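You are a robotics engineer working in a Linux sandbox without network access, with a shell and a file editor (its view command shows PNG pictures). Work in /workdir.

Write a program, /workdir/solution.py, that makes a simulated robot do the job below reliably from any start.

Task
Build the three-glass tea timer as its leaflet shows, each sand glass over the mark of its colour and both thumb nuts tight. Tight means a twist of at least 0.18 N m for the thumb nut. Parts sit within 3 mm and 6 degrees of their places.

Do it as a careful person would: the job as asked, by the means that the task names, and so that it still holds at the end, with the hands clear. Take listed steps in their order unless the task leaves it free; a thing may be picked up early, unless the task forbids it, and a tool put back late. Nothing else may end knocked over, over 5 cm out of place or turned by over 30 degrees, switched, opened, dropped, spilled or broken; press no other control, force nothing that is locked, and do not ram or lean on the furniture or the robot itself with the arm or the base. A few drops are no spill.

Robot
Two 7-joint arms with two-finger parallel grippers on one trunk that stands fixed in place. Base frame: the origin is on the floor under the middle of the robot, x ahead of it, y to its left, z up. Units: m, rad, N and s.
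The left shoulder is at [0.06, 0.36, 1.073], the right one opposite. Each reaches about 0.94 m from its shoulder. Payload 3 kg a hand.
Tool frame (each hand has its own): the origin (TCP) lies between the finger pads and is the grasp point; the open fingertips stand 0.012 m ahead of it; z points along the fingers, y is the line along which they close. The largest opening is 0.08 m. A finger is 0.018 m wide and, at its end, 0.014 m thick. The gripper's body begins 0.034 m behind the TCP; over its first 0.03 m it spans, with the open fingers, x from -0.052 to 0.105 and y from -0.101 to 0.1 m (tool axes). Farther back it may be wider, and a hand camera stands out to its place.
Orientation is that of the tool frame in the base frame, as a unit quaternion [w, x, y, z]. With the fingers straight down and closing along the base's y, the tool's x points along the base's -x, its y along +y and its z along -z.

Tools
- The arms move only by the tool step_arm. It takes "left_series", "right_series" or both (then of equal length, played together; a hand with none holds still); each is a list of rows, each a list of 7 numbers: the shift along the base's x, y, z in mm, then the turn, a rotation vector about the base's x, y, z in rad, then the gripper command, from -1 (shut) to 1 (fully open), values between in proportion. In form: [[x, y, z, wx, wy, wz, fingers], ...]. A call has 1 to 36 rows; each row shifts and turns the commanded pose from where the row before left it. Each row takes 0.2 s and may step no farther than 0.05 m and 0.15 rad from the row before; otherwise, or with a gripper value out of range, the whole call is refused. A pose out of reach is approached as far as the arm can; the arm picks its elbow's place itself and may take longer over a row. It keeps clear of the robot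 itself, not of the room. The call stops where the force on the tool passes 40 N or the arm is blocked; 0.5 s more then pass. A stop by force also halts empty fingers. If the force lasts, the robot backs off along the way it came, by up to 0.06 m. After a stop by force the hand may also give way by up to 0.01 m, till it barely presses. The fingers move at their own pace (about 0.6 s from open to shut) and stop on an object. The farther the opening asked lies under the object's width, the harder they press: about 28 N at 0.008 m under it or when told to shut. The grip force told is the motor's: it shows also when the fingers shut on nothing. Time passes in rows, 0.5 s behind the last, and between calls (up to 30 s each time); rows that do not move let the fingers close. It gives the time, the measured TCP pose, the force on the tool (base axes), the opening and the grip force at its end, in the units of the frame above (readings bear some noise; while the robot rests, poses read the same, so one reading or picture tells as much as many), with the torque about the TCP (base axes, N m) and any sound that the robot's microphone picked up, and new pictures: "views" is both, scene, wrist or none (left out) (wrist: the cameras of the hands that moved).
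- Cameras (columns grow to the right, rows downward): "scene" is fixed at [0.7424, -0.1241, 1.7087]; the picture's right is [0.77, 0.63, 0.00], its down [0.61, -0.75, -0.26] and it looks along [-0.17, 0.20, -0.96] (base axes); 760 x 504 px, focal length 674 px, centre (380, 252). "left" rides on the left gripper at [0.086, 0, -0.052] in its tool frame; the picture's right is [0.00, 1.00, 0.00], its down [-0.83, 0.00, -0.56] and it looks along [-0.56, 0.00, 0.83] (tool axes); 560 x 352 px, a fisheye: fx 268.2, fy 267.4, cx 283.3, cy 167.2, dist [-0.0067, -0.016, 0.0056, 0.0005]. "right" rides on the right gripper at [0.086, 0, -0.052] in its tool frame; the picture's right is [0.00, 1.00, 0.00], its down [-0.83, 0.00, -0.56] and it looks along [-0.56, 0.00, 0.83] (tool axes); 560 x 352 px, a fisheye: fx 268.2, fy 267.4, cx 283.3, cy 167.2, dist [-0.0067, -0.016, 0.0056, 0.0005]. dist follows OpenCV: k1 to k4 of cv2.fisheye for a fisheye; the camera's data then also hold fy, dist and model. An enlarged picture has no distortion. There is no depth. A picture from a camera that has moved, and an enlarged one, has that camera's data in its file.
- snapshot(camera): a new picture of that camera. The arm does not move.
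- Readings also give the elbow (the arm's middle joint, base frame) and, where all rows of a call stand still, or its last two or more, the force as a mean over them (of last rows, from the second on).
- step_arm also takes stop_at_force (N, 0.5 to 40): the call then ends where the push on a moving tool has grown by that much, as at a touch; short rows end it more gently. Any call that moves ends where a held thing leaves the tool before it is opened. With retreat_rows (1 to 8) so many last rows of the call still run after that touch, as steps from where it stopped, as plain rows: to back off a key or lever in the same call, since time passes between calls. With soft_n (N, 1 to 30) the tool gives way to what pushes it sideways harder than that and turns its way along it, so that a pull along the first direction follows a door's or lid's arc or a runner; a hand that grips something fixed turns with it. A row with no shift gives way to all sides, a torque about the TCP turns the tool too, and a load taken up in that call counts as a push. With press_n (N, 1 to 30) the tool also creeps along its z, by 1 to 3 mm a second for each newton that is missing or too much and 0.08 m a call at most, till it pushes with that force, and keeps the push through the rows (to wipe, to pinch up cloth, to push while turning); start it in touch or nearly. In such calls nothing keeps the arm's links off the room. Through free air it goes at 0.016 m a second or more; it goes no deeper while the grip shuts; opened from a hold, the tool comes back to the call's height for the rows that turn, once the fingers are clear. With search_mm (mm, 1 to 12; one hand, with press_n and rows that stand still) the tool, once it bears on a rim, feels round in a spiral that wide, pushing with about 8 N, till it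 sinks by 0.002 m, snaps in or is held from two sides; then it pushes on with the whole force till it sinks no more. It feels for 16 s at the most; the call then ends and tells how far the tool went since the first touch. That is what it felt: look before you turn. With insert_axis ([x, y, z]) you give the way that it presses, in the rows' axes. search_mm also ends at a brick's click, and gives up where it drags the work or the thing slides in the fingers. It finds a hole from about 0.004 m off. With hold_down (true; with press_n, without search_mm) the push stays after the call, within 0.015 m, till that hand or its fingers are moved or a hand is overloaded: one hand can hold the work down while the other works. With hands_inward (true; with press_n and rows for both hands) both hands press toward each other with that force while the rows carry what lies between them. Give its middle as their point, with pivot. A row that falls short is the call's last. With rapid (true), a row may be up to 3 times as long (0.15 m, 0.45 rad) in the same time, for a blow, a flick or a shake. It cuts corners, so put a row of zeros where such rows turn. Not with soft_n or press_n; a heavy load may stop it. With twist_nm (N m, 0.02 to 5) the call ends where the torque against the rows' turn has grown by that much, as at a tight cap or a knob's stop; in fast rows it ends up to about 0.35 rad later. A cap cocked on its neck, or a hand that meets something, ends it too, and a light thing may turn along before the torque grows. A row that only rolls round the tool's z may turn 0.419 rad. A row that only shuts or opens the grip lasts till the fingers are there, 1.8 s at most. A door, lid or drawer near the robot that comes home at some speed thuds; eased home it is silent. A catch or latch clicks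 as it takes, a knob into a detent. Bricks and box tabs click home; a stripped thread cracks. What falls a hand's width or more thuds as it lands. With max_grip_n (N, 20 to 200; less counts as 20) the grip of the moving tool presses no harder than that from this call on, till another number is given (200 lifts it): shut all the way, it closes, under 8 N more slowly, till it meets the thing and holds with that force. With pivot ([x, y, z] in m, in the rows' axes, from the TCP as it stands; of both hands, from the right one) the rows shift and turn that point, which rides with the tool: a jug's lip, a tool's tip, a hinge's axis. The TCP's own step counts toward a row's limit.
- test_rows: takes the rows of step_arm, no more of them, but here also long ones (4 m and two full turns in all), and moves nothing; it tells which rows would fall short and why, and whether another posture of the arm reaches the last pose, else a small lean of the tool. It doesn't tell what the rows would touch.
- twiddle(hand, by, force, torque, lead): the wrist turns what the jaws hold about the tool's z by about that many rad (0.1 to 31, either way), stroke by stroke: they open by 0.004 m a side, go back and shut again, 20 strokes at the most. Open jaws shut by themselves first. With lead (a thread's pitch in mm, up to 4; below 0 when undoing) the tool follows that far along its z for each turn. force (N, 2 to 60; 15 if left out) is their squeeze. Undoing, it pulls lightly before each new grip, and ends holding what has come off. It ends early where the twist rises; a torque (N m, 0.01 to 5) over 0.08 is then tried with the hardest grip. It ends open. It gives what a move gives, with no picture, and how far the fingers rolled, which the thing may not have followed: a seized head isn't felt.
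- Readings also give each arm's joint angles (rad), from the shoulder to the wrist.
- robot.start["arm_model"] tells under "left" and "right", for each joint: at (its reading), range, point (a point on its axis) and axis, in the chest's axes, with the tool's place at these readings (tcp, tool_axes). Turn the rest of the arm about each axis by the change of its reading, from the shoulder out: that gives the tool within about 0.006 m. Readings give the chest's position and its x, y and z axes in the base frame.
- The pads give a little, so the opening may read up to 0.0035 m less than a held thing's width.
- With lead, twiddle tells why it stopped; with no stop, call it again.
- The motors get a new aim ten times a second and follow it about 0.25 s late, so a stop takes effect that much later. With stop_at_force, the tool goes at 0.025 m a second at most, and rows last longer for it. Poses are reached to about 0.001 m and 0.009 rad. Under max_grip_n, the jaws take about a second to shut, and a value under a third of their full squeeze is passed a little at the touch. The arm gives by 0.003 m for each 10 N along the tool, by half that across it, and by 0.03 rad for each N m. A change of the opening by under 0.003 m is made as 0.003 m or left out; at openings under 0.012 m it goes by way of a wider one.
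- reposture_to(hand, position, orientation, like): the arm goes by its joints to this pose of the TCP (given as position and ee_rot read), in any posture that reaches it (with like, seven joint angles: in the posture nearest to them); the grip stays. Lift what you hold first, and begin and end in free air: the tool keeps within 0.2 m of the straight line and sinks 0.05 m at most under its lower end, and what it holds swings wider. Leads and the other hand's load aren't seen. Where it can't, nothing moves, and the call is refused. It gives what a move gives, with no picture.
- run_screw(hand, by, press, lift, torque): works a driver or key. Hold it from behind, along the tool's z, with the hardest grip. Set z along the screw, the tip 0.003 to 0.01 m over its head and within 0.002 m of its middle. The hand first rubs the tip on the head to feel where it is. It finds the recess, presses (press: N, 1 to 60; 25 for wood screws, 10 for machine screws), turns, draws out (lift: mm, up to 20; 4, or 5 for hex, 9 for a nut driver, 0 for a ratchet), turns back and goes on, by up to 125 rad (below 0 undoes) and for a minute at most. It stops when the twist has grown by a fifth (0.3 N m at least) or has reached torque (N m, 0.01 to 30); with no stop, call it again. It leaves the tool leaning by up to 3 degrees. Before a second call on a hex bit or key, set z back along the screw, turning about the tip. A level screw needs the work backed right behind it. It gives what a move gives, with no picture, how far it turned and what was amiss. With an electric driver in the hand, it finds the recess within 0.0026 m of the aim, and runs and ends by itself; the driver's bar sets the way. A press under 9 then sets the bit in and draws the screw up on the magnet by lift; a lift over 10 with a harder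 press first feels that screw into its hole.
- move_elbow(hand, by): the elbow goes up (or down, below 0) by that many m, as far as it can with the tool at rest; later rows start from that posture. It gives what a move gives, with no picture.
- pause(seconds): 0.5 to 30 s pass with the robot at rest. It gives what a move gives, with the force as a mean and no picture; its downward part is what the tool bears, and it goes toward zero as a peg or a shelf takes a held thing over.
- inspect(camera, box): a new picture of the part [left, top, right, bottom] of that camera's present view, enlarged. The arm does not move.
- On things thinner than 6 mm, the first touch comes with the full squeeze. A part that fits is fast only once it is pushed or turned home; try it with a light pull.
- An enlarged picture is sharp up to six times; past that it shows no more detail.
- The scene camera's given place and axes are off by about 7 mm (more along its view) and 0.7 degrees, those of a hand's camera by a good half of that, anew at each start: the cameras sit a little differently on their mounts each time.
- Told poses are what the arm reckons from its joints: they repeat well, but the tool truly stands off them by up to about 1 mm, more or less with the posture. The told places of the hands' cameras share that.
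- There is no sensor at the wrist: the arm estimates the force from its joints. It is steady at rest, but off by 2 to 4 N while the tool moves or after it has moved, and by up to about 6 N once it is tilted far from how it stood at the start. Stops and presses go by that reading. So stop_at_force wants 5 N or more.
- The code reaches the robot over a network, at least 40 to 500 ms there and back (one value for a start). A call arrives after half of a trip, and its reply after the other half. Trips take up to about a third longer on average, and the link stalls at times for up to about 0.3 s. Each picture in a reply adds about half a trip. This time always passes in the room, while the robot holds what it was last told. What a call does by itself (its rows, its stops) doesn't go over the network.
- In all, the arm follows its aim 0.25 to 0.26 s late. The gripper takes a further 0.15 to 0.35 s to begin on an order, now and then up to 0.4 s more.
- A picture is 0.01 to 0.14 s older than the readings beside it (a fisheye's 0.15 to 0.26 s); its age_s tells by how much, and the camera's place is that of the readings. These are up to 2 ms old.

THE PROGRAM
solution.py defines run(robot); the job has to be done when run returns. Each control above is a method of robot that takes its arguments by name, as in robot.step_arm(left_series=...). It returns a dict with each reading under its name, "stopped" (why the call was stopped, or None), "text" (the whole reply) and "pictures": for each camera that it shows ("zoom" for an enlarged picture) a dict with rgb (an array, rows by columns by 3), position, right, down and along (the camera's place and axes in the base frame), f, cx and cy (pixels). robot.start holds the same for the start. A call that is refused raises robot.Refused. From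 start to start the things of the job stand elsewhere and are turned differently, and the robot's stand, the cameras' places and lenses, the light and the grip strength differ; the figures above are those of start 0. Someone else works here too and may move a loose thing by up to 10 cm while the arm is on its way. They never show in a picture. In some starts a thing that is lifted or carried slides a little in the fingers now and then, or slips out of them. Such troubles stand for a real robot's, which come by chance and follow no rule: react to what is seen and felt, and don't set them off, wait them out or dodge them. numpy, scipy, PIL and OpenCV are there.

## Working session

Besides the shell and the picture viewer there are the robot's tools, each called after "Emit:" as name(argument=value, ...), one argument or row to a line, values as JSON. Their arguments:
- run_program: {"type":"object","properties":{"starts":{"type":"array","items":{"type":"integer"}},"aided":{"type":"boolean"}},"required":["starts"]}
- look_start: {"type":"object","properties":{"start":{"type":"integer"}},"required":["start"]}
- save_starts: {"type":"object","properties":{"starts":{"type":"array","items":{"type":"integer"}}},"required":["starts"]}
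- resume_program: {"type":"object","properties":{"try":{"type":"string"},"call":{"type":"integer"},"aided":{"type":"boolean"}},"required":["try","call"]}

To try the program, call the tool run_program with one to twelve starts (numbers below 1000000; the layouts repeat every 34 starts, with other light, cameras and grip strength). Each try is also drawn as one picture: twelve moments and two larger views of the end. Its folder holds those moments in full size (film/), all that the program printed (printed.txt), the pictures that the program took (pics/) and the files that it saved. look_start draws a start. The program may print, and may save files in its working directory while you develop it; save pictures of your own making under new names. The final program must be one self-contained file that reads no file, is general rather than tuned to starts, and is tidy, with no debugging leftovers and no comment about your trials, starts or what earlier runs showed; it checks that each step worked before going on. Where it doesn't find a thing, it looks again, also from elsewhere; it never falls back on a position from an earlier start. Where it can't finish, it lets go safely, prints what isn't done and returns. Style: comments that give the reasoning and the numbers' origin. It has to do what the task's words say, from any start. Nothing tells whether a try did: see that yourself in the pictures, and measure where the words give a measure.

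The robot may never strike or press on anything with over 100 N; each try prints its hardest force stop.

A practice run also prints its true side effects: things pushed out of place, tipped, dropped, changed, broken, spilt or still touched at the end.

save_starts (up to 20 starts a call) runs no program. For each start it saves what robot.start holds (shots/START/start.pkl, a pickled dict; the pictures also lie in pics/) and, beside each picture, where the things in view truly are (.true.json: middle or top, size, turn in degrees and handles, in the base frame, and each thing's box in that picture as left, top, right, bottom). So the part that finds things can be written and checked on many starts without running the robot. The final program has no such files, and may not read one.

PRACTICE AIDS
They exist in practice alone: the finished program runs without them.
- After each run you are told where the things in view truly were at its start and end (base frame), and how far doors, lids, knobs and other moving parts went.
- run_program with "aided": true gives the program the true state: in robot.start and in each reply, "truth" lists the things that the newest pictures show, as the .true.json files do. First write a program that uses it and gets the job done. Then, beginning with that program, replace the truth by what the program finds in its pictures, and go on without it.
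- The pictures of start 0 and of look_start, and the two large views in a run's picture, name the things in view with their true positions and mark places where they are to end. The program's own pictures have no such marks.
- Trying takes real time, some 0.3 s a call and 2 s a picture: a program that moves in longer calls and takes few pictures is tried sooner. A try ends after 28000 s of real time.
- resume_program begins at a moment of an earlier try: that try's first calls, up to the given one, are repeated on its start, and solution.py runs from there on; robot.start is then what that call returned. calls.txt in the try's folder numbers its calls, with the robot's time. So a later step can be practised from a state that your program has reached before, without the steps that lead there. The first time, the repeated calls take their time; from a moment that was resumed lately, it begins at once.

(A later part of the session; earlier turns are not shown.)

```bash
cd /workdir; cat dev/e_see.py
```

```text
# ---------------------------------------------------------------------------- pictures
def ramp(value, low, high):
    return np.clip((value - low) / (high - low), 0, 1)


class View:
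    """A hand camera's picture. Projections take in the hand's present calibration."""

    def __init__(self, arm, picture):
        self.arm, self.picture = arm, picture
        self.rgb = picture["rgb"].astype(np.float32)
        self.told_eye = np.array(picture["position"], float)
        axes = np.array([picture["right"], picture["down"], picture["along"]], float)
        self.told_axes = Rotation.from_matrix(axes).as_matrix()
        # The tool's pose follows from the camera's, which is told with more digits.
        self.tool_R = self.told_axes.T @ CAMERA_AXES
        self.tool_p = self.told_eye - self.tool_R @ CAMERA_AT
        self.opening = arm["width"]
        self.maps = {}

    @property
    def eye(self):
        return self.told_eye + self.arm.camera_error[:3] @ self.told_axes

    @property
    def axes(self):
        return Rotation.from_rotvec(self.arm.camera_error[3:]).as_matrix().T @ self.told_axes

    def pixels(self, points):
        return lens_pixels(self.picture, (points - self.eye) @ self.axes.T)

    def shows(self, pixels, border=2):
        rows, columns = self.rgb.shape[:2]
        u, v = pixels[..., 0], pixels[..., 1]
        return (u > border) & (u < columns - 1 - border) & (v > border) & (v < rows - 1 - border)

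    def fingers(self):
        """Both fingers as things that hide others."""
        half = self.opening / 2
        return [Part("finger", self.tool_p + self.tool_R @ [-FINGER_WIDTH / 2, y, FINGERTIP - 0.05], self.tool_R)
                for y in (half, -half - FINGER_DEPTH)]

    def pads(self):
        return Part("pads", self.tool_p, self.tool_R)

    def at(self, points, stuff):
        """The likeness at the points, and which are in sight: inside the lens's circle (58
        degrees) and ahead of the hand, which fills the picture beyond the fingertips."""
        rays = (points - self.eye) @ self.axes.T
        pixels = lens_pixels(self.picture, rays)
        seen = self.shows(pixels) & (rays[..., 2] > 0.53 * np.linalg.norm(rays, axis=-1)) & (rays[..., 1] < 0.26 * rays[..., 2])
        return sample(self.likeness(stuff), pixels), seen

    def likeness(self, stuff):
        """How much each pixel looks like the stuff, 0 to 1. Colours are taken as log ratios
        to the table's, which takes out the light and the camera's colour cast."""
        if stuff not in self.maps:
            log = np.log((cv2.GaussianBlur(self.rgb, (0, 0), 0.8) + 6) / (self.arm.table_colour + 6))
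            self.maps[stuff] = LIKENESS[stuff](
                bright=log[..., :2].mean(axis=2), blue=log[..., 2] - log[..., :2].mean(axis=2),
                green=log[..., 1] - log[..., 0]).astype(np.float32)
        return self.maps[stuff]


def look(arm, points=None, margin=0.012):
    """A new picture from the resting hand: all of it, or enlarged about the points."""
    arm.call("pause", seconds=0.5)      # the arm lags its aim by 0.25 s, and the picture by as much again
    if points is None:
        view = View(arm, arm.call("snapshot", camera=arm.name)["pictures"][arm.name])
    else:
        rays = ((points - arm.position) @ arm.orientation - CAMERA_AT) @ CAMERA_AXES.T - arm.camera_error[:3]
        pixels = lens_pixels(arm.lens, rays)
        border = (arm.lens["f"] * margin / np.linalg.norm(rays, axis=1))[:, None]
        size = np.array(arm.lens["rgb"].shape[1::-1])
        low, high = np.clip([(pixels - border).min(axis=0), (pixels + border).max(axis=0)], 0, size)
        half = np.maximum((high - low) / 2, 47)      # the picture is sharp up to six times
        middle = np.clip((low + high) / 2, half, size - half)
        box = [int(v) for v in (*(middle - half), *(middle + half))]
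        view = View(arm, arm.call("inspect", camera=arm.name, box=box)["pictures"]["zoom"])
    arm.reading_error += view.tool_p - arm.position
    return view


LIKENESS = {
    "table": lambda bright, blue, green: ramp(-np.hypot(blue, 2 * green), -0.3, -0.15) * ramp(bright, -0.9, -0.5),
    "walnut": lambda bright, blue, green: (ramp(0.4 * blue - green - 0.15 * bright, 0.04, 0.3)
                                           * ramp(-np.abs(blue + 0.05), -0.42, -0.25) * ramp(green, -0.5, -0.35)),
    "paper": lambda bright, blue, green: ramp(bright, -0.45, -0.15) * ramp(blue, 0.14, 0.26),
    "brass": lambda bright, blue, green: ramp(-blue, 0.08, 0.55) * ramp(-np.abs(green), -0.5, -0.3),
    "yellow": lambda bright, blue, green: ramp(-blue, 0.15, 0.8) * ramp(-np.abs(green + 0.05), -0.3, -0.15),
    "red": lambda bright, blue, green: ramp(-green, 0.27, 0.65),
    "green": lambda bright, blue, green: ramp(green, 0.25, 0.6),
    "steel": lambda bright, blue, green: ramp(blue, 0.05, 0.5),
    "black": lambda bright, blue, green: ramp(-bright, -0.2, 1.0) * ramp(blue, 0.03, 0.18),
    "grey": lambda bright, blue, green: ramp(bright, -0.9, -0.2) * ramp(blue, 0.03, 0.18),
    "hole": lambda bright, blue, green: ramp(-bright, 0.0, 2.5),
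}


def lens_pixels(lens, rays):
    """Pixels of rays given in camera axes, for a pinhole or an OpenCV fisheye."""
    across = np.maximum(np.hypot(rays[..., 0], rays[..., 1]), 1e-9)
    if lens.get("model") == "fisheye":
        angle = np.arctan2(across, rays[..., 2])
        radius = angle * np.polyval([*lens["dist"][::-1], 1.0], np.minimum(angle, 1.3) ** 2)
    else:
        radius = across / np.maximum(rays[..., 2], 1e-6)
    focal = np.array([lens["f"], lens.get("fy", lens["f"])])
    # The told centre counts from the picture's corner, array indices from a pixel's middle.
    return rays[..., :2] * (radius / across)[..., None] * focal + [lens["cx"] - 0.5, lens["cy"] - 0.5]


def sample(image, pixels):
    flat = np.clip(pixels, -5, 5000).reshape(-1, 2).astype(np.float32)
    padded = np.resize(flat, (-(-len(flat) // 1024), 1024, 2))      # remap takes only so long a side
    values = cv2.remap(image, padded, None, cv2.INTER_LINEAR, borderMode=cv2.BORDER_REPLICATE)
    return values.reshape(-1, *image.shape[2:])[:len(flat)].reshape(pixels.shape[:-1] + image.shape[2:])


# ---------------------------------------------------------------------------- edge fitting
@dataclass
class Outline:
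    """Points along the edges that one solid should show in one view."""
    view: View
    solid: Solid
    points: np.ndarray
    normals: np.ndarray     # outward, in the picture


OUTLINE_STEP = 4.0      # pixels between outline points


def outlines(view, part, others=()):
    eye, axes, found = view.eye, view.axes, []
    for solid in part.solids:
        corners = part.p + solid.corners @ part.R.T
        rays = (corners - eye) @ axes.T
        if solid.stuff == "mirror" or rays[:, 2].min() < 0.005:
            continue
        flat = rays[:, :2] / rays[:, 2:]
        order = cv2.convexHull(flat.astype(np.float32), returnPoints=False)[:, 0]
        order = np.r_[order, order[0]]
        run = np.r_[0, np.cumsum(np.linalg.norm(np.diff(flat[order], axis=0), axis=1))]
        at = np.arange(0, run[-1], OUTLINE_STEP / view.picture["f"])
        side = np.searchsorted(run, at, side="right") - 1
        a, b = corners[order[side]], corners[order[side + 1]]
        points = a + (b - a) * ((at - run[side]) / (run[side + 1] - run[side]))[:, None]
        pixels = view.pixels(points)
        along = unit(view.pixels(points + 1e-4 * unit(b - a)) - pixels)
        keep = view.shows(pixels, 5) & ~part.hides(eye, points, but=solid if solid.planes is not None else part.solids[0])
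        for other in [*others, *view.fingers()] if part.kind != "pads" else ():
            keep &= ~other.hides(eye, points)
        if keep.any():
            found.append(Outline(view, solid, points[keep], along[keep, ::-1] * [1, -1]))
    return found


def pixel_gradient(view, points, normals):
    """How far an edge moves along its normal, in pixels, for a shift of its point."""
    pixels = view.pixels(points)
    return np.stack([((view.pixels(points + 1e-4 * axis) - pixels) * normals).sum(axis=1) / 1e-4
                     for axis in np.eye(3)], axis=1)


def find_edges(outline, reach):
    """For each outline point: how far out along the normal the picture's edge lies, in
    pixels, and how sure that is (0 to 1)."""
    view, normals = outline.view, outline.normals
    offsets = np.arange(-int(reach) - 3, int(reach) + 4)
    line = view.pixels(outline.points)[:, None] + offsets[:, None] * normals[:, None]
    band = line[None] + np.array([-1.5, 0, 1.5])[:, None, None, None] * (normals[:, None, ::-1] * [1, -1])
    colour = sample(view.rgb, band).mean(axis=0)
    like = sample(view.likeness(outline.solid.stuff), band).mean(axis=0)
    step = np.linalg.norm(colour[:, 2:] - colour[:, :-2], axis=2) / (colour.mean(axis=(1, 2)) + 20)[:, None]
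    # An edge of the part has its stuff on the inner side only.
    fall = like[:, :-6] - like[:, 6:]
    peaks = (step[:, 2:-2] >= step[:, 1:-3]) & (step[:, 2:-2] > step[:, 3:-1])
    merit = peaks * ramp(fall, 0.02, 0.3) * ramp(step[:, 2:-2], 0.02, 0.3)
    best = np.argmax(merit * np.exp(-0.5 * (offsets[3:-3] / (0.8 * reach)) ** 2), axis=1)
    rows = np.arange(len(best))
    before, at, after = (step[rows, best + 1 + k] for k in range(3))
    between = np.clip(0.5 * (before - after) / np.minimum(before - 2 * at + after, -1e-6), -0.5, 0.5)
    return offsets[3:-3][best] + between, merit[rows, best]


@dataclass
class Edges:
    """Found edges as linear equations: direction . shift of the point = offset."""
    points: np.ndarray
    directions: np.ndarray
    offsets: np.ndarray
    weights: np.ndarray
    lengths: np.ndarray     # how much outline each point stands for
    sharp: np.ndarray       # whether a clear edge lies right on it

    @classmethod
    def of(cls, outline, reach):
        gradient = pixel_gradient(outline.view, outline.points, outline.normals)
        scale = np.linalg.norm(gradient, axis=1)
        offsets, merit = find_edges(outline, max(reach * np.median(scale), 2.0))
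        lengths = OUTLINE_STEP / scale
        # An edge is good to 0.2 mm or 0.4 px, and errors hang together over some 5 mm.
        weights = merit * np.minimum(lengths / 0.005, 1) / (0.0002 ** 2 + (0.4 / scale) ** 2)
        sharp = (merit > 0.08) & (np.abs(offsets) < np.hypot(0.0007 * scale, 0.8))
        return cls(outline.points, gradient / scale[:, None], offsets / scale, weights, lengths, sharp)

    def rates(self, pivot, frame):
        """How the offsets answer to shifts along and turns about the frame's axes."""
        return np.c_[self.directions @ frame, np.cross(self.points - pivot, self.directions) @ frame]


def robust_step(rates, edges, so_far, spread, reach):
    """Least squares step with a prior about the start; edges that don't agree lose their say."""
    rates = np.vstack(rates) * spread
    offsets, weights = (np.concatenate([getattr(e, name) for e in edges]) for name in ("offsets", "weights"))
    step = np.zeros(len(spread))
    for scale in reach * np.array([1.0, 0.5, 0.3, 0.3]):
        w = weights / (1 + ((offsets - rates @ step) / scale) ** 2) ** 2
        step = np.linalg.solve(rates.T @ (rates * w[:, None]) + np.eye(len(spread)),
                               rates.T @ (w * offsets) - so_far / np.maximum(spread, 1e-9))
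    return step * spread


def moved(parts, change, pivot, frame):
    """The parts after a shift and a turn about the pivot, both given in the frame's axes."""
    turn = Rotation.from_rotvec(frame @ change[3:]).as_matrix()
    return [replace(part, p=pivot + turn @ (part.p - pivot) + frame @ change[:3], R=turn @ part.R) for part in parts]


def all_outlines(views, parts, others):
    return [outline for view in views for part in parts
            for outline in outlines(view, part, [*others, *(q for q in parts if q is not part)])]


def search(views, parts, spread, others, pivot, frame):
    """Of many changes drawn from the spread, the one that has the most of each stuff just inside
    its outline and the least just outside. Each round draws closer about the best so far."""
    best, draws = np.zeros(6), np.random.default_rng(0).standard_normal((5, 400, 6))
    draws[:, 0] = 0
    for narrowing, draw in zip((1.0, 0.8, 0.45, 0.25, 0.12), draws):
        changes = draw * spread * narrowing
        turns = Rotation.from_rotvec(changes[:, 3:] @ frame.T).as_matrix()
        centre, tolerance = pivot + frame @ best[:3], max(0.6 * narrowing * spread[:3].max(), 0.0007)
        score, count = np.zeros(len(changes)), 1
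        for outline in all_outlines(views, moved(parts, best, pivot, frame), others):
            points, normals, view = outline.points[::3], outline.normals[::3], outline.view
            pixels = view.pixels(centre + (points - centre) @ turns.transpose(0, 2, 1) + (changes[:, :3] @ frame.T)[:, None])
            gap = max(min(tolerance, outline.solid.size / 4) * view.picture["f"] / np.linalg.norm(points[0] - view.eye), 1.5)
            like = view.likeness(outline.solid.stuff)
            across = normals * gap * np.resize([1.0, 0.3, 0.6], (len(points), 1))       # mixed, so the score has a peak
            score += np.maximum(sample(like, pixels - across) - sample(like, pixels + across), 0).sum(axis=1)
            count += len(points)
        unlikely = (((best + changes) / np.maximum(spread, 1e-9)) ** 2).sum(axis=1)
        best = best + changes[np.argmax(score / count - 0.004 * unlikely)]
    return best


def sharpness(edges):
    """The share of the expected outline that the pictures bear out."""
    return sum(e.lengths @ e.sharp for e in edges) / (sum(e.lengths.sum() for e in edges) + 0.004)


def fit(views, parts, spread, others=(), pivot=None, frame=np.eye(3)):
    """Move the parts as one body till their outlines lie on the pictures' edges. The spread
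    (mm, then degrees, in the frame's axes) says how far off they may be. Gives the moved
    parts and the share of their outline that was found."""
    spread = np.r_[np.multiply(spread[:3], 0.001), np.radians(spread[3:])]
    pivot = parts[0].p if pivot is None else pivot
    change, edges = search(views, parts, spread, others, pivot, frame), []
    for reach in (0.003, 0.0015, 0.001, 0.001):
        edges = [Edges.of(outline, reach) for outline in all_outlines(views, moved(parts, change, pivot, frame), others)]
        if edges:
            rates = [e.rates(pivot + frame @ change[:3], frame) for e in edges]
            change = change + robust_step(rates, edges, change, spread, reach)
    return moved(parts, change, pivot, frame), sharpness(edges)


def calibrate(arm, views, base):
    """Find how the camera truly sits on the hand, from pictures of the shut pads and of the base
    from several sides. Gives the base and the share of the outlines that was found."""
    arm.camera_error = np.zeros(6)
    first = views[0]
    [pads], _ = fit([first], [first.pads()], (5, 5, 5, 0, 0, 0))
    arm.camera_error[:3] = first.told_axes @ (first.tool_p - pads.p)
    [base], _ = fit(views, [base], (8, 8, 8, 0, 0, 4))
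    # The base's place and yaw, then the mount: told to be off by about 4 mm and 0.4 degrees.
    spread = np.r_[0.01, 0.01, 0.01, 0, 0, 0.1, [0.005] * 3, [0.008] * 3]
    edges = []
    for reach in (0.004, 0.003, 0.002, 0.001, 0.001):
        edges, rates = [], []
        for view in views:
            for part, moves in ((base, 1), (view.pads(), 0)):
                for outline in outlines(view, part):
                    edges.append(Edges.of(outline, reach))
                    rates.append(np.c_[moves * edges[-1].rates(base.p, np.eye(3)),
                                       -edges[-1].rates(view.eye, view.told_axes.T)])
        step = robust_step(rates, edges, np.r_[np.zeros(6), arm.camera_error], spread, reach)
        [base] = moved([base], step[:6], base.p, np.eye(3))
        arm.camera_error = arm.camera_error + step[6:]
    return base, sharpness(edges)
```

```bash
cd /workdir; cat dev/f_find.py dev/g_plan.py
```

```text
# ---------------------------------------------------------------------------- the survey
# Shares of a part's outline that whole pictures bear out: 0.4 and more for the part, 0.3 at most for anything else.
FOUND, SURELY_FOUND = 0.32, 0.45
CLUTTER_HEIGHT = 0.125      # other things count as being as tall as the syrup bottles
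def grid_at(z, grid=GRID):
    return np.dstack([grid, np.full(grid.shape[:2], z)])


def blur(image, cells):
    return cv2.GaussianBlur(image.astype(np.float32), (0, 0), cells)


def table_colour(views):
    """The table is the large warm, bright area under the hands."""
    colours = np.vstack([view.rgb[::3, ::3].reshape(-1, 3) for view in views])
    red, green, blue = (colours + 6).T
    warm = (green > 1.15 * blue) & (red > 1.1 * green) & (green > np.median(green))
    return np.median(colours[warm], axis=0)


def table_height(views):
    """The level at which the table's rim and what lies on it fall together in all views."""
    levels, agreement = np.arange(0.55, 0.95, 0.008), []
    for z in levels:
        points, details = grid_at(z, GRID[::2, ::2]), []
        for view in views:
            wood, seen = view.at(points, "table")
            details.append((blur(wood, 1) - blur(wood, 3)) * seen)
        agreement.append((np.sum(details, axis=0) ** 2 - np.sum(np.square(details), axis=0)).sum())
    return levels[np.argmax(agreement)]


def disc(radius):
    return cv2.getStructuringElement(cv2.MORPH_ELLIPSE, (2 * int(radius / CELL) + 1,) * 2)


def cells_around(radius):
    steps = CELL * np.arange(-int(radius / CELL) - 1, int(radius / CELL) + 2)
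    return np.stack(np.meshgrid(steps, steps, indexing="ij"), axis=-1)


def mean_over(image, mask):
    return cv2.filter2D(image, -1, (mask / mask.sum()).astype(np.float32))


def placed(parts, x, y, yaw):
    """Parts that are given about the origin, turned and moved to a place on the table."""
    return moved(parts, np.r_[x, y, 0, 0, 0, np.radians(yaw)], np.zeros(3), np.eye(3))


class Survey:
    """Finds things in whole pictures from several places. Level slices through the room are
    filled with what the pictures show there; only at a thing's true height do they agree."""

    def __init__(self, views, table):
        self.views, self.table, self.slices = views, table, {}
        wood = cv2.morphologyEx((self.slice("table", table) > 0.4).astype(np.uint8), cv2.MORPH_OPEN, disc(0.009))
        _, labels, stats, _ = cv2.connectedComponentsWithStats(wood)
        bare = np.pad(labels == 1 + np.argmax(stats[1:, cv2.CC_STAT_AREA]), 30).astype(np.uint8)
        # Gaps of up to 16 cm in the bare wood are things on the table, not its rim.
        self.on_table = cv2.morphologyEx(bare, cv2.MORPH_CLOSE, disc(0.08))[30:-30, 30:-30]

    def slice(self, stuff, z):
        key = stuff, round(z, 3)
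        if key not in self.slices:
            like, seen = np.array([view.at(grid_at(z), stuff) for view in self.views]).transpose(1, 0, 2, 3)
            # The mean of roots counts a picture that dissents for more than one that agrees.
            self.slices[key] = np.float32((np.sqrt(like) * seen).sum(axis=0) / np.maximum(seen.sum(axis=0), 1.5)) ** 2
        return self.slices[key]

    def match(self, parts):
        """For each grid cell: how well the parts' slices are filled there, and not round them."""
        around = cells_around(max(np.abs(part.corners()[:, :2]).max() for part in parts) + 0.012)
        if parts[0].kind == "leaflet":      # only its foot is at one height: paper behind it, wood before it
            along, back, _ = np.moveaxis(grid_at(0, around) @ parts[0].R, -1, 0)
            strip = (np.abs(along) < LEAFLET[0] / 2) & (np.abs(back) < 0.025)
            return (mean_over(self.slice("paper", self.table), strip & (back > 0))
                    * mean_over(self.slice("table", self.table), strip & (back < 0)))
        scores = []
        for part in parts:
            for solid in part.solids:
                if solid.stuff in ("walnut", "brass", *COLOURS) and solid.size > 0.012:
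                    heights = part.p[2] + solid.corners @ part.R[2]
                    for z in np.arange(heights.max() - 0.004, heights.min(), -0.03):
                        outside = solid.outside((grid_at(z, around) - part.p) @ part.R)
                        layer = self.slice(solid.stuff, z)
                        scores.append(mean_over(layer, outside < 0.001) - mean_over(layer, np.abs(outside - 0.007) < 0.004))
        return np.mean(scores, axis=0)

    def find(self, model, yaws, known, judges=None, spread=(3, 3, 0, 0, 0, 3)):
        """The place where the model (parts about the origin, at their true heights) fits best,
        apart from the known parts, and the share of its outline that is borne out there."""
        scores = np.array([self.match(placed(model, 0, 0, yaw)) for yaw in yaws])
        best, found = np.where(cv2.dilate(self.on_table, disc(0.04)), scores.max(axis=0), -1), []
        for other in known:
            if other.kind == model[0].kind == "leaflet":
                best[np.linalg.norm(GRID - other.p[:2], axis=2) < 0.25] = -1
        for _ in range(12):
            cell = np.unravel_index(np.argmax(best), best.shape)
            best[np.linalg.norm(GRID - GRID[cell], axis=2) < 0.022] = -1
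            parts = placed(model, *GRID[cell], yaws[np.argmax(scores[:, cell[0], cell[1]])])
            if len(found) < 5 and not any(parts[0].runs_into(other) for other in known):
                found.append(fit(judges or self.views, parts, spread, known))
        return max(found, key=lambda result: result[1], default=(None, 0.0))

    def find_base(self, bench, **options):
        """The base with what is on it, or None. Its two ends look alike: it is taken to have turned least."""
        model = [part.seen_from(bench.base.p - up(self.table), bench.base.R) for part in bench.timer]
        timer, share = self.find(model, bench.base.yaw + np.arange(-90, 90, 6), (), **options)
        return timer[0] if share > FOUND else None

    def find_loose(self, seat, known):
        """A part for the seat, on its holder or on the table, or None."""
        best, most = None, FOUND
        for lift in sorted({HOLDER_LIFT[seat.kind], 0.0}, reverse=True):
            if most < SURELY_FOUND:
                model = [Part(seat.kind, up(self.table + lift), colour=seat.colour)]
                parts, share = self.find(model, np.arange(0, 180, 6) if seat.kind == "bar" else (0,), known)
                if share > most:
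                    best, most = parts[0], share
        return best

    def clutter(self, known):
        """Points over the cells where something else stands: far more pictures show it than bare wood."""
        standing = self.on_table > 0
        for height in (0.008, 0.025):
            points, votes = grid_at(self.table + height), 0
            for view in self.views:
                verdict = np.where(view.likeness("table") > 0.4, -1.5, 1).astype(np.float32)
                for part in known:
                    for solid in part.solids:
                        hull = cv2.convexHull(view.pixels(part.p + solid.surface @ part.R.T).round().astype(np.int32))
                        cv2.polylines(cv2.fillConvexPoly(verdict, hull, 0), [hull], True, 0, 5)
                votes = votes + sample(verdict, view.pixels(points)) * view.at(points, "table")[1]
            standing &= votes > 1.2
        standing = cv2.morphologyEx(standing.astype(np.uint8), cv2.MORPH_OPEN, disc(0.006))[::4, ::4] > 0
        return np.vstack([grid_at(self.table + height, GRID[::4, ::4])[standing] for height in np.linspace(0.02, CLUTTER_HEIGHT, 5)])

    def inventory(self, bench):
        """The bench with everything but the timer found anew."""
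        leaflets, loose = [], []
        while len(leaflets) < 2:
            parts, share = self.find([Part("leaflet", up(self.table))], np.arange(0, 360, 5), [*bench.timer, *leaflets], spread=(15, 15, 0, 0, 0, 3))
            if share < 0.28:        # wood and paper meet only along its foot, so less of it shows than of a part
                break
            leaflets += parts
        for seat in sorted(bench.empty_seats(), key=lambda seat: ("bar", "glass", "pillar", "nut").index(seat.kind)):      # plainest first
            loose += filter(None, [self.find_loose(seat, [*bench.timer, *leaflets, *loose])])
        holders = {part.kind: part for part in (*bench.fixtures, *holders_under(loose, self.table)) if part.kind != "leaflet"}
        bench = replace(bench, on_table=self.on_table, loose=tuple(loose), fixtures=(*leaflets, *holders.values()))
        return replace(bench, clutter=self.clutter(bench.things))


def holders_under(parts, table):
    """The holders hardly show against the table, but a full set of parts tells where theirs is."""
    for kind, count in (("pillar", 2), ("glass", 3), ("bar", 1)):
        group = [part for part in parts if part.kind == kind and part.p[2] > table + HOLDER_LIFT[kind] / 2]
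        if len(group) == count:
            middle = np.mean([part.p for part in group], axis=0)
            outermost = max(group, key=lambda part: flat_distance(part.p, middle))
            yield Part(f"{kind} holder", np.r_[middle[:2], table], turn_z(outermost.yaw if count == 1 else heading(outermost.p - middle)))


def marks_seen(view, base, side):
    """The colours of the marks on that long side of the base, in the order of the pockets, or nothing."""
    patch = np.array([(x, side * BASE_SIZE[1] / 2, BASE_SIZE[2] / 2 + z) for x in np.linspace(-0.008, 0.008, 5) for z in (-0.002, 0, 0.002)])
    points = base.p + (patch + np.outer((-1, 0, 1), [POCKET_X, 0, 0])[:, None]) @ base.R.T
    shown = {colour: np.prod(view.at(points, colour), axis=0).mean(axis=1) for colour in COLOURS}
    best, second = sorted(itertools.permutations(COLOURS), key=lambda order: -sum(shown[c][k] for k, c in enumerate(order)))[:2]
    return best if sum(shown[best[k]][k] - shown[second[k]][k] for k in range(3)) > 0.5 else ()


# ---------------------------------------------------------------------------- planning
# Costs count risk: next to nothing for a roomy, upright grasp, about 2 at the limit of reach or room.
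TILTS = (0, -12, 12, -20, 20, -28, 28, -33, -38, -44, -50)
OFFSETS = {"base": [(0, -ROD_X), (0, ROD_X)], "bar": [(x, 0) for x in (0, -0.025, 0.025, -0.05, 0.05)]}
CENTRED = (0, 0)
SET_DOWN_COST = {"nut": 1.5, "bar": 2.5, "glass": 4.0, "pillar": 5.0, "base": 2.5}      # slim things may topple
HOPELESS = 1000.0
STROKE = 270.0      # of the wrist's 300 degrees


def grasps(arm, part, tilt, offset, table):
    """The hand poses of that tilt which hold the part, offset from its middle along and across the hand's
    view. Round parts are taken from any side, the bar across, and the base by a rod, closing along its length."""
    tip = max(HANDLING[part.kind].tip, table + 0.002 - part.p[2])
    height = tip + FINGERTIP * np.cos(np.radians(tilt)) + FINGER_WIDTH / 2 * abs(np.sin(np.radians(tilt)))
    yaws = arm.yaws_for(part.p, part.yaw + 90 * (part.kind == "base"), 180)
    if part.kind not in OFFSETS:
        yaws += arm.yaws_for(part.p, heading(part.p - arm.shoulder), 15)
    return [Pose(part.p + turn_z(yaw) @ [*offset, height], yaw, tilt) for yaw in yaws]


def stroke_start(arm, p):
    """The yaw from which the wrist has a whole stroke before it, clockwise."""
    return heading(p - arm.shoulder) + np.mean(arm.yaw_range) + STROKE / 2


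@dataclass(frozen=True)
class Move:
    """One part carried by one hand, to a seat or to a free place on the table."""
    cost: float = HOPELESS
    arm: Arm = None
    offset: tuple = CENTRED
    part: Part = None
    pick: Pose = None
    target: Part = None
    place: Pose = None
    seat: Seat = None

    def done_on(self, bench):
        return bench.without(self.part).plus(self.target, self.seat)


def cost_of(moves):
    return sum(move.cost for move in moves)


class Planner:
    def __init__(self, arms):
        self.arms = arms
        self.active = None      # the arm that is over the table
        self.snags = []         # arms and poses that didn't work out

    def pose_cost(self, bench, arm, pose, opening, rise, enough=HOPELESS):
        """The cost of working at the pose and going straight up from it."""
        stretch = arm.stretch(pose)
        if not LEAST_STRETCH < stretch < FULL_STRETCH:
            return HOPELESS
        stretch = max(stretch, arm.stretch(pose.shifted(up(rise))))
        cost = 2 * ramp(stretch, EASY_STRETCH, FULL_STRETCH) ** 2 if stretch < FULL_STRETCH else HOPELESS
        cost += abs(pose.yaw - heading(pose.p - arm.shoulder)) / 1500
        cost += 3 * sum(other is arm and flat_distance(snag.p, pose.p) < 0.02 and abs(wrap(snag.yaw - pose.yaw, 180)) < 35
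                        for other, snag in self.snags)
        if cost >= enough:
            return HOPELESS
        gap = min(arm.clearance(pose, opening, bench.balls), arm.lowest_point(pose) - bench.table - 0.003)
        return cost + 4 * ramp(-gap, -0.007, 0) ** 2 + 0.15 * ramp(-gap, -0.03, -0.007) if gap > 0 else HOPELESS

    def best_grasp(self, bench, arm, part, tilt, offset, rise):
        """The cheapest pose that holds the part; the bench is without it."""
        best, opening = (HOPELESS, None), HANDLING[part.kind].opening
        own = heading(part.p - arm.shoulder)
        bench = replace(bench, fixtures=tuple(f for f in bench.fixtures if f.kind != "bar holder")) if part.kind == "bar" else bench
        for pose in sorted(grasps(arm, part, tilt, offset, bench.table), key=lambda pose: abs(pose.yaw - own)):
            if abs(pose.yaw - own) / 1500 >= best[0]:
                break
            cost = self.pose_cost(bench, arm, pose, opening, rise, best[0])
            if cost < best[0] and arm.clearance(pose, opening, as_balls(part.surface())) > 0.004:
                best = cost, pose
        return best

    def screwing(self, bench, arm, nut):
        """Cost and first pose of whole strokes on the nut; the arm has to press too, so not at full stretch."""
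        poses = grasps(arm, nut, 0, CENTRED, bench.table)
        if arm.stretch(poses[0]) > 0.70:
            return HOPELESS, None
        others = bench.without(bench.base)
        cost = max(self.pose_cost(others, arm, pose, HANDLING["nut"].opening, 0.03) for pose in poses[::2])
        return cost, replace(poses[0], yaw=stroke_start(arm, nut.p))

    def carry(self, bench, part, target, seat=None):
        """The cheapest way to take the part to the target. It stays upright, so the tilt stays too."""
        best, rest, look = Move(), bench.without(part), HANDLING[part.kind].look
        holder = next((arm for arm in self.arms if arm.load and part not in bench.things), None)
        ways = [(holder.aim.tilt, holder, CENTRED)] if holder else itertools.product(TILTS, self.arms, OFFSETS.get(part.kind, [CENTRED]))
        for tilt, arm, offset in ways:
            # Leaning forward brings the camera down toward the table; leaning back lifts it.
            cost = (tilt != 0) * 0.3 + abs(tilt) / 50 + max(tilt - 20, 0) / 15 + 25 * abs(offset[0]) + 0.2 * (arm is not self.active)
            if cost >= best.cost or (seat and seat.kind == "nut" and abs(tilt) > 3):
                continue
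            pick_cost, pick = (0.0, None) if holder else self.best_grasp(rest, arm, part, tilt, offset, look)
            if cost + pick_cost >= best.cost:
                continue
            if seat and seat.kind == "nut":
                place_cost, place = self.screwing(rest, arm, target)
            else:
                place_cost, place = self.best_grasp(rest, arm, target, tilt, offset, bench.table + HOVER - target.p[2] if seat else look)
            if cost + pick_cost + place_cost < best.cost:
                best = Move(cost + pick_cost + place_cost, arm, offset, part, pick, target, place, seat)
        return best

    def places(self, bench, part, count):
        """Free places for the part on the table: roomy, within easy reach of both arms, not far off."""
        rest, long, grid = bench.without(part), part.kind in ("base", "bar"), grid_at(bench.table, GRID[::4, ::4])
        half_width, options = np.abs(part.solids[0].corners[:, 1]).max(), []
        for yaw in range(0, 180, 30) if long else (0,):
            points = grid[:, :, None] + np.outer((-ROD_X, 0, ROD_X) if long else (0,), turn_z(yaw)[:, 0])
            gap = rest.room_at(points).min(axis=2) - half_width
            far = np.max([np.linalg.norm((points - arm.shoulder)[..., :2], axis=3) for arm in self.arms], axis=(0, 3))
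            score = np.minimum(gap, 0.06) - 0.4 * np.maximum(far - 0.74, 0) - 0.03 * np.linalg.norm((grid - part.p)[..., :2], axis=2)
            options += [(score[cell], yaw, grid[cell]) for cell in zip(*np.nonzero(gap > 0.015))]
        chosen = []
        for _, yaw, p in sorted(options, key=lambda option: -option[0]):
            if len(chosen) < count and all(flat_distance(p, other.p) + 0.001 * abs(wrap(yaw - other.yaw, 180)) > 0.05 for other in chosen):
                chosen.append(Part(part.kind, p, turn_z(yaw), part.colour))
        return chosen

    def route(self, bench, part, seat):
        """The moves that get the part into the seat: one, or two with a fresh grasp between them."""
        best, extra = [self.carry(bench, part, bench.on(seat), seat)], SET_DOWN_COST[part.kind]
        for place in self.places(bench, part, 3) if cost_of(best) > extra + 1 else ():
            first = self.carry(bench, part, place)
            if first.cost + extra < cost_of(best):
                moves = [replace(first, cost=first.cost + extra), self.carry(first.done_on(bench), place, bench.on(seat), seat)]
                best = min(best, moves, key=cost_of)
        return best

    def step(self, bench, held=None):
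        """The cheapest moves that fill the next seats, starting with the held part if there is one."""
        seats, best = bench.next_seats(), [Move(3 * HOPELESS)]
        for part, seat in itertools.product([held] if held else bench.loose, seats):
            if part.name == seat.name:
                moves = self.route(bench, part, seat)
                if len(seats) > 1 and cost_of(moves) < min(cost_of(best), HOPELESS):
                    moves += self.step(bench.without(part).plus(part, seat))
                best = min(best, moves, key=lambda moves: cost_of(moves) + HOPELESS * (moves[0].arm is None))
        return best

    def job_cost(self, bench, enough=HOPELESS):
        cost = 0.0
        while bench.empty_seats() and cost < enough:
            moves = self.step(bench)
            cost += cost_of(moves)
            for move in moves if cost < enough else ():
                bench = move.done_on(bench)
        return cost

    def base_move(self, bench):
        """The move of the base that makes the rest of the job easiest, or None if it best stays."""
        best, least = None, self.job_cost(bench) - SET_DOWN_COST["base"]
        for place in self.places(bench, bench.base, 10):
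            if least < 3:       # hardly any job costs less
                break
            move = self.carry(bench, bench.base, place)
            cost = move.cost + self.job_cost(move.done_on(bench), least - move.cost) if move.cost < least else HOPELESS
            if cost < min(least, HOPELESS / 2):
                best, least = move, cost
        return best

    def side_view(self, bench, side):
        """The arm and pose that look most squarely at one long side of the base, or None."""
        normal, face = side * bench.base.R[:, 1], bench.base.point(0, side * BASE_SIZE[1] / 2, BASE_SIZE[2] / 2)
        best, least = None, HOPELESS
        for arm, back, height, tilt in itertools.product(self.arms, (0.1, 0.06, 0.02), (0.16, 0.2, 0.25), (0, -30)):
            for yaw in arm.yaws_for(face, heading(-normal), 45):
                pose = Pose(face + back * normal + up(height), yaw, tilt)
                ray = unit(face - pose.p - pose.R @ CAMERA_AT)
                ahead = CAMERA_AXES @ (ray @ pose.R)
                if ahead[2] > 0.85 and -0.45 < ahead[1] < 0.2:      # in the picture, and short of the fingers
                    cost = 4 * (1 + ray @ normal) + abs(tilt) / 100 + 0.5 * (arm is not self.active)
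                    cost += self.pose_cost(bench, arm, pose, 0.04, 0.0, least - cost)
                    if cost < least:
                        best, least = (arm, pose), cost
        return best

    def way(self, bench, arm, goal):
        """Up, across and down, no higher than it takes for hand and load to clear everything by 2 cm."""
        things = cKDTree(bench.balls[:, :3])
        opening = max(arm["width"], 0.04 * (arm.fingers + 1))

        def clear(pose):
            load = pose.p + arm.load.surface()[::3] @ pose.R.T if arm.load else pose.p[None]
            return (arm.clearance(pose, opening, bench.balls) > 0.02 and things.query(load)[0].min() > 0.02
                    and load[:, 2].min() > bench.table + 0.02)

        for z in goal.p[2] + np.arange(0, 0.4, 0.015):
            start = arm.aim.at_height(max(z, arm.aim.p[2]))
            across = [arm.within_reach(pose) for pose in (start, *start.steps_to(goal.at_height(z), 0.03, 7.5))]
            if all(clear(pose) for pose in across):
                break
        return [*across, goal]
```

```bash
cd /workdir; cat dev/h_job.py; 
```

```text
# ---------------------------------------------------------------------------- the job
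# Where the survey is taken from: x, tilt, and y for each hand. It is moved a little each time it is repeated.
STATIONS = [(0.42, -15, {"left": 0.28, "right": -0.08}), (0.57, -10, {"left": 0.14, "right": -0.24}),
            (0.70, 0, {"left": 0.26, "right": -0.08})]
STATION_SHIFTS = [(0, 0, 0, 0), (0.04, -0.05, 0.01, 25), (-0.04, 0.04, 0.03, -25), (0.02, 0.08, 0.05, 0)]     # x, y, z, yaw
SURVEY_Z, PARK = 1.1, (0.33, 0.38, 1.2)
SEEN = 0.45     # share of an outline in a close picture: 0.6 and more where the part is there
# Where to try a part that has missed its seat: mm along and across the camera's view, which is less sure along it.
PROBES = [(0, 0), (0, 0), (1.5, 0), (-1.5, 0), (0, 1.5), (0, -1.5), (3, 0), (-3, 0)]
# The rod stands 8 mm proud of the bar, and the mouth of the nut takes up 2 of them.
NUT_TRAVEL = 0.006
# A hand that is sent on past a touch presses with about this much.
STIFFNESS = 1850.0      # N/m
TIGHT = 0.22            # N m: the 0.18 asked for, and twice the noise of the mean reading


class Job:
    def __init__(self, robot):
        self.arms = [Arm(robot, "left"), Arm(robot, "right")]
        self.planner = Planner(self.arms)
        self.bench = None
        self.calibrated = set()
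        self.surveys = 0
        self.site_checked = False
        self.turned = {}        # for each nut's seat: how far the nut has been screwed on,
        self.twists = {}        # and in the end how tight it is

    # ------------------------------------------------------------------------ getting about
    def use(self, arm):
        """One arm works at a time; the other waits beside the trunk."""
        for other in self.arms:
            waiting = Pose(np.array(PARK) * [1, np.sign(other.shoulder[1]), 1])
            if other is not arm and np.linalg.norm(other.aim.p - waiting.p) > 0.01:
                other.fly(waiting)
        self.planner.active = arm

    def travel(self, arm, goal):
        self.use(arm)
        stop = arm.move(*self.planner.way(self.bench, arm, goal), step=0.03)
        self.check_hold(arm)
        if stop or np.linalg.norm(arm.position - goal.p) > 0.006:
            arm.take_measured_as_aim()
            self.planner.snags.append((arm, goal))
            raise Lost(f"the {arm.name} hand did not get where it should ({stop or 'out of reach'})")

    def check_hold(self, arm):
        if arm.load and not arm.holds(HANDLING[arm.load.kind].width):
            name, arm.load = arm.load.name, None
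            raise Lost(f"the {name} is not in the fingers")

    # ------------------------------------------------------------------------ looking
    def take_stock(self):
        """Find everything anew, and calibrate the cameras if that is still to do."""
        *shift, yaw = STATION_SHIFTS[self.surveys % len(STATION_SHIFTS)]
        self.surveys += 1
        views = []
        for arm in sorted(self.arms, key=lambda arm: arm is not self.planner.active):
            self.use(arm)
            for x, tilt, y in STATIONS:
                arm.fly(Pose(np.add((x, y[arm.name], SURVEY_Z), shift), yaw, tilt))
                arm.ask_opening(0.0)        # shut fingers hide least
                views.append(look(arm))
            if arm.table_colour is None:
                arm.table_colour = table_colour(views[-len(STATIONS):])
        if len(self.calibrated) < len(self.arms):
            self.calibrate_cameras(views, yaw)
        survey = Survey(views, self.bench.table)
        base = survey.find_base(self.bench)
        if base is None:
            raise Lost("the base is not to be seen")
        self.bench = survey.inventory(self.bench.plus(base))
        self.site_checked = False

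    def calibrate_cameras(self, views, yaw):
        survey = Survey(views, table_height(views))
        self.bench = Bench(survey.table, survey.on_table, Part("base", up(survey.table)))
        # As yet the two cameras disagree by up to 1 cm, so one of them judges.
        base = survey.find_base(self.bench, judges=views[-len(STATIONS):], spread=(6, 6, 6, 0, 0, 3))
        if base is None:
            raise Lost("the base is not to be seen")
        heights = []
        for arm in sorted(self.arms, key=lambda arm: arm is not self.planner.active):
            self.use(arm)
            outward = (base.p - arm.shoulder) * [1, 1, 0]
            spot = base.p - unit(outward) * max(np.linalg.norm(outward) - 0.73, 0)
            own, way = heading(outward), np.sign(np.mean(arm.yaw_range))
            arm.fly(Pose(spot + up(0.35), own))
            close = [look(arm, Part("pads", arm.position, arm.orientation).corners())]
            for height, swing in ((0.29, -80), (0.2, 0), (0.2, 80), (0.2, 160)):        # the rods are 0.126 tall
                arm.move(Pose(spot + up(height), own + way * swing + yaw / 2))
                close.append(look(arm, base.corners(), 0.02))
            base, share = calibrate(arm, close, base)
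            if share < 0.62:        # a true fit gets 0.7 and more, a false one 0.55 at most
                raise Lost(f"the {arm.name} camera could not be calibrated")
            heights.append(base.p[2])
        self.calibrated = set(self.arms)
        self.bench = replace(self.bench, table=np.mean(heights), base=base)

    def around(self, arm, parts):
        """What may hide the parts."""
        return [thing for thing in self.bench.things if thing not in parts] + ([arm.held] if arm.load else [])

    def see_timer(self, arm, view):
        """Measure the timer anew. Gives whether it was there."""
        timer, share = fit([view], self.bench.timer, (2.5, 2.5, 0.5, 0, 0, 1.5), self.around(arm, self.bench.timer))
        if share > SEEN:
            self.bench = self.bench.plus(timer[0])
        return share > SEEN

    def see_load(self, arm, view):
        """Measure how the part sits in the fingers: as it was grasped, unless it has plainly slid."""
        frame = turn_z(arm.aim.yaw)
        firm, slid = (fit([view], [arm.held], spread, pivot=arm.position, frame=frame)
                      for spread in ((0.7, 0.3, 1.5, 0.5, 0.7, 0.5), (3, 0.5, 7, 1, 7, 1)))
        [part], share = slid if slid[1] > firm[1] + 0.1 else firm
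        if share > SEEN:
            arm.load = part.seen_from(arm.position, arm.orientation)

    def follow_timer(self, arm):
        """Look for the timer round where it was, with whatever the hand holds."""
        views, was = [], self.bench.base.p
        for dx, dy in ((-0.1, 0.08), (0.0, 0.0), (-0.1, -0.08)):
            self.travel(arm, arm.within_reach(replace(arm.aim, p=was + [dx, dy, 0.33])))
            views.append(look(arm))
        base = Survey(views, self.bench.table).find_base(self.bench)
        if base is None:
            raise Lost("the base is not where it was")
        self.bench = self.bench.plus(base)

    def read_marks(self):
        sights = {side: self.planner.side_view(self.bench, side) for side in (-1, 1)}
        for side in sorted(filter(sights.get, sights), key=lambda side: sights[side][0] is not self.planner.active):
            arm, pose = sights[side]
            self.travel(arm, pose)
            view = look(arm, self.bench.base.corners())
            marks = marks_seen(view, self.bench.base, side) if self.see_timer(arm, view) else ()
            if marks:
                self.bench = replace(self.bench, marks=marks)
                return
            self.planner.snags.append((arm, pose))
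        raise Lost("the colour marks could not be read")

    # ------------------------------------------------------------------------ moving parts
    def pick(self, move):
        arm, part, how = move.arm, move.part, HANDLING[move.part.kind]
        self.use(arm)
        arm.ask_opening(how.opening)
        self.travel(arm, move.pick.shifted(up(how.look)))
        view = look(arm, part.corners(), 0.02)
        parts = self.bench.timer if part.kind == "base" else [part]
        [found, *_], share = fit([view], parts, (4, 4, 0.5, 0, 0, 3 * (part.kind in ("bar", "base"))), self.around(arm, parts))
        if share < SEEN:
            raise Lost(f"the {part.name} is not where it was")
        grasp = min(grasps(arm, found, move.pick.tilt, move.offset, self.bench.table), key=lambda pose: abs(pose.yaw - move.pick.yaw))
        arm.move(grasp.shifted(up(how.look)))
        if arm.lower(how.look) > 0.002:
            self.planner.snags.append((arm, grasp))
            arm.move(grasp.shifted(up(how.look)), step=0.01)
            raise Lost(f"the fingers met something on their way down to the {part.name}")
        arm.settle(grasp)
        arm.set_opening(0.0)
        if not arm.holds(how.width):
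            self.planner.snags.append((arm, grasp))
            self.let_go(arm, how)
            raise Lost(f"the {part.name} was not caught")
        arm.load = found.seen_from(grasp.p, grasp.R)
        self.bench = self.bench.without(part)
        arm.move(arm.aim.shifted(up(how.look)), step=0.008)
        self.check_hold(arm)

    def let_go(self, arm, how):
        arm.load = None
        arm.set_opening(how.opening)
        arm.move(arm.aim.shifted(up(how.look)), step=0.01)

    def put_down(self, move):
        arm, target = move.arm, move.target
        self.travel(arm, arm.pose_for(target, move.place.yaw).shifted(up(0.02)))
        arm.lower(0.024)
        self.check_hold(arm)
        self.bench = self.bench.plus(replace(target, R=turn_z(arm.held.yaw)))
        self.let_go(arm, HANDLING[target.kind])

    def line_up(self, move):
        """Measure the timer and the held part from over its seat. Gives whether the timer was there."""
        arm = move.arm
        hover = arm.pose_for(self.bench.on(move.seat, HOVER), move.place.yaw)
        if move.seat.kind == "bar":     # it would hide the timer, so it is held off to one side
            sides = [hover.shifted(up(0.03) + turn_z(hover.yaw) @ [0, y, 0]) for y in (-0.1, 0.1, -0.07, 0.07)]
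            hover = min(sides, key=lambda pose: self.planner.pose_cost(self.bench, arm, pose, BAR_SIZE[1], 0.0).__round__())
        self.travel(arm, hover)
        view = look(arm, np.vstack([self.bench.base.corners(), arm.held.corners()]))
        self.see_load(arm, view)
        return self.see_timer(arm, view)

    def fit_in(self, move):
        arm, seat, how = move.arm, move.seat, HANDLING[move.seat.kind]
        for probe in PROBES:
            if not self.line_up(move):
                return self.follow_timer(arm)
            offset = turn_z(move.place.yaw) @ [*probe, 0] / 1000
            hover, ready = (arm.pose_for(self.bench.on(seat, height), move.place.yaw).shifted(offset) for height in (HOVER, how.entry + 0.004))
            arm.move(hover.at_height(arm.aim.p[2]), hover, step=0.02)
            seated = arm.lower(hover.p[2] - ready.p[2]) < 0.001
            if seated:
                arm.settle(ready, arm.load.p)
                seated = self.start_nut(arm, seat) if seat.kind == "nut" else self.push_home(arm, how)
            self.check_hold(arm)
            if seated:
                self.bench = self.bench.plus(arm.held, seat)
                return self.leave_seated(arm, seat)
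            arm.move(arm.aim.at_height(hover.p[2]), step=0.01)
        self.planner.snags.append((arm, move.place))

    def push_home(self, arm, how):
        """From 4 mm over the entry, slowly through it, then 2 mm past the seat. Gives whether it got there."""
        return arm.lower(0.009, step=0.002) < 0.002 and arm.lower(how.entry - how.rest - 0.003) < 0.0045

    def leave_seated(self, arm, seat):
        if seat.kind == "nut":
            arm.load, self.turned[seat] = None, STROKE
            return
        self.let_go(arm, HANDLING[seat.kind])
        view = look(arm, self.bench.base.corners())
        self.see_timer(arm, view)
        part = self.bench.timer[-1]
        [found], share = fit([view], [part], (1, 1, 3, 1, 1, 1), self.around(arm, [part]))
        if share < SEEN or np.linalg.norm(found.p - part.p) > 0.003:
            self.bench = replace(self.bench, filled=self.bench.filled[:-1])
            raise Lost(f"the {seat.name} is not in its seat")

    # ------------------------------------------------------------------------ the nuts
    def start_nut(self, arm, seat):
        """Set the nut on its rod, give it one stroke and try it with a light pull. Gives whether it has caught."""
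        arm.lower(0.011, step=0.002)
        arm.move(arm.aim.shifted(up(-0.001)))
        nut, start = arm.load.carried_by(arm.aim.p, arm.aim.R), arm.aim.yaw
        stroke = [arm.pose_for(nut, start - angle).shifted(up(-NUT_PITCH * angle / 360)) for angle in np.linspace(0, STROKE, 37)[1:]]
        arm.move(*stroke, turn=8)
        arm.move(stroke[-1].shifted(up(0.007)), step=0.002)
        rod = self.bench.base.point(seat.x, 0, ROD_TOP)
        view = look(arm, self.bench.base.corners())
        [base, *_], share = fit([view], self.bench.timer, (1, 1, 4, 1, 1.5, 2), self.around(arm, self.bench.timer), rod, self.bench.base.R)
        caught = share > SEEN and base.point(seat.x, 0, ROD_TOP)[2] - rod[2] > 0.002
        if caught:
            arm.move(stroke[-1].shifted(up(0.001)), step=0.002)
        return caught

    def nut_pose(self, arm, seat):
        """The grasp on the nut, as high as it still stands, with a whole stroke before it."""
        nut = self.bench.on(seat, BAR_TOP + max(NUT_TRAVEL - NUT_PITCH * self.turned[seat] / 360, 0))
        return replace(grasps(arm, nut, 0, CENTRED, self.bench.table)[0], yaw=stroke_start(arm, nut.p))

    def regrip(self, arm, seat):
        grasp = self.nut_pose(arm, seat)
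        arm.set_opening(0.036)
        arm.move(grasp, turn=20)
        arm.settle(grasp)
        arm.set_opening(0.0)
        if not arm.holds(HANDLING["nut"].width):
            self.let_go(arm, HANDLING["nut"])
            raise Lost("the nut was not caught")

    def turned_along(self, arm, seat, most):
        """Measure the timer while its nut is held. Gives how far it has turned with it."""
        timer = [part for part in self.bench.timer if part.kind != "nut"]
        rod, view = self.bench.base.point(seat.x, 0, BAR_TOP), look(arm)
        best, found = SEEN, None
        for angle in np.arange(0, most + 10, 10):
            guess = moved(timer, np.r_[0, 0, 0, 0, 0, -np.radians(angle)], rod, np.eye(3))
            [base, *_], share = fit([view], guess, (1.5, 1.5, 0.3, 0, 0, 4), pivot=rod)
            if share > best:
                best, found = share, base
            if best > 0.65:
                break
        if found is None:
            self.let_go(arm, HANDLING["nut"])
            raise Lost("the timer is not where it was")
        along = wrap(self.bench.base.yaw - found.yaw)
        self.bench = self.bench.plus(found)
        return along

    def free_swing(self, seat):
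        """How far the timer could turn along with the nut without touching anything."""
        others, rod = self.bench.without(self.bench.base), self.bench.base.point(seat.x)
        for angle in range(20, 50, 5):
            [base] = moved([self.bench.base], np.r_[0, 0, 0, 0, 0, -np.radians(angle)], rod, np.eye(3))
            if others.room_at(base.surface()).min() < 0.008:
                break
        return angle - 5

    def roll(self, arm, angle, turn=20):
        arm.move(replace(arm.aim.shifted(up(-NUT_PITCH * angle / 360)), yaw=arm.aim.yaw - angle), turn=turn)

    def roll_back(self, arm, seat, angle):
        """Unpressed, the timer follows a snug nut back to where it stood."""
        if angle > 3:
            self.roll(arm, -angle, turn=5)
            [base] = moved([self.bench.base], np.r_[0, 0, 0, 0, 0, np.radians(angle)], self.bench.base.point(seat.x), np.eye(3))
            self.bench = self.bench.plus(base)
            self.turned_along(arm, seat, angle)

    def run_down(self, arm, seat):
        """Screw the nut on till it is snug. Its twist is too small to feel, but under a press of 7 N
        the timer then turns along, at about 0.12 N m. So the strokes shorten toward the end."""
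        whole, swing = 360 * NUT_TRAVEL / NUT_PITCH, self.free_swing(seat)
        while self.turned[seat] < whole + 720:
            stroke = np.clip((whole - self.turned[seat]) / 3, swing, STROKE)
            if arm.aim.yaw - stroke < self.nut_pose(arm, seat).yaw - STROKE - 1 or arm.fingers > -1:
                self.regrip(arm, seat)
            arm.move(arm.aim.shifted(up(-7 / STIFFNESS)))
            self.roll(arm, stroke)
            arm.move(arm.aim.shifted(up(7 / STIFFNESS)))
            along = self.turned_along(arm, seat, stroke)
            self.turned[seat] += stroke - along
            if along > 6:
                return self.roll_back(arm, seat, along)

    def mean_twist(self, arm):
        """One reading is off by about 0.085 N m, the mean of 24 by 0.017."""
        return np.mean([arm.call("pause", seconds=0.5)[f"{arm.name}_moment"][2] for _ in range(24)])

    def pull_tight(self, arm, seat):
        """Only its friction on the table holds the timer, with 0.0135 N m for each N of press. A press
        of more than 0.83 of the squeeze would slide the fingers down the nut. Gives the twist reached."""
        self.regrip(arm, seat)
        depth = min(0.83 * arm["grip_force"], 25) / STIFFNESS
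        arm.move(arm.aim.shifted(up(-depth)), step=0.003)
        before = self.mean_twist(arm)
        self.roll(arm, 25, turn=3)
        twist = abs(self.mean_twist(arm) - before)
        arm.move(arm.aim.shifted(up(depth)), step=0.004)
        self.roll_back(arm, seat, self.turned_along(arm, seat, 25))
        return twist

    def tighten(self, seat):
        arm = self.planner.active
        if flat_distance(arm.position, self.bench.on(seat).p) > 0.005:      # it was called away
            rest = replace(self.bench, filled=tuple(other for other in self.bench.filled if other != seat))
            arm = min(self.arms, key=lambda arm: self.planner.screwing(rest, arm, self.bench.on(seat))[0])
            self.use(arm)
            arm.ask_opening(HANDLING["nut"].opening)
            self.travel(arm, self.nut_pose(arm, seat).shifted(up(0.03)))
            self.turned_along(arm, seat, 0)
            arm.move(self.nut_pose(arm, seat).shifted(up(0.03)))
            arm.lower(0.03)
        self.run_down(arm, seat)
        for _ in range(4):
            twist = self.pull_tight(arm, seat)
            if twist > TIGHT:
                break
        self.twists[seat] = twist
        self.let_go(arm, HANDLING["nut"])

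    # ------------------------------------------------------------------------ all of it
    def left_to_do(self):
        if self.bench is None:
            return ["anything"]
        return ([f"fit the {seat.name}" for seat in self.bench.empty_seats()]
                + ["tighten a nut" for seat in self.turned if seat not in self.twists])

    def next_step(self):
        slack = [seat for seat in self.turned if seat not in self.twists]
        holder = next((arm for arm in self.arms if arm.load), None)
        if slack:
            return self.tighten(slack[0])
        move = None
        if not holder and not self.site_checked:
            self.site_checked, move = True, self.planner.base_move(self.bench)
        if not move and not self.bench.marks and self.bench.next_seats()[0].kind == "glass":
            return self.read_marks()
        move = move or self.planner.step(self.bench, holder and holder.held)[0]
        if move.arm is None:
            raise Lost(f"no {self.bench.next_seats()[0].name} is to be seen within reach")
        if not holder:
            self.pick(move)
        return self.fit_in(move) if move.seat else self.put_down(move)

    def work(self):
        lost = True
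        for _ in range(40):     # it takes a dozen steps when nothing goes amiss
            try:
                if lost:
                    self.take_stock()
                lost = False
                self.next_step()
            except Lost as trouble:
                print(f"Looking again: {trouble}.")
                lost = True
            if not self.left_to_do() or self.surveys > 8:
                break


def run(robot):
    job = Job(robot)
    job.work()
    job.use(None)
    print("Not done:", job.left_to_do(), job.twists)
```

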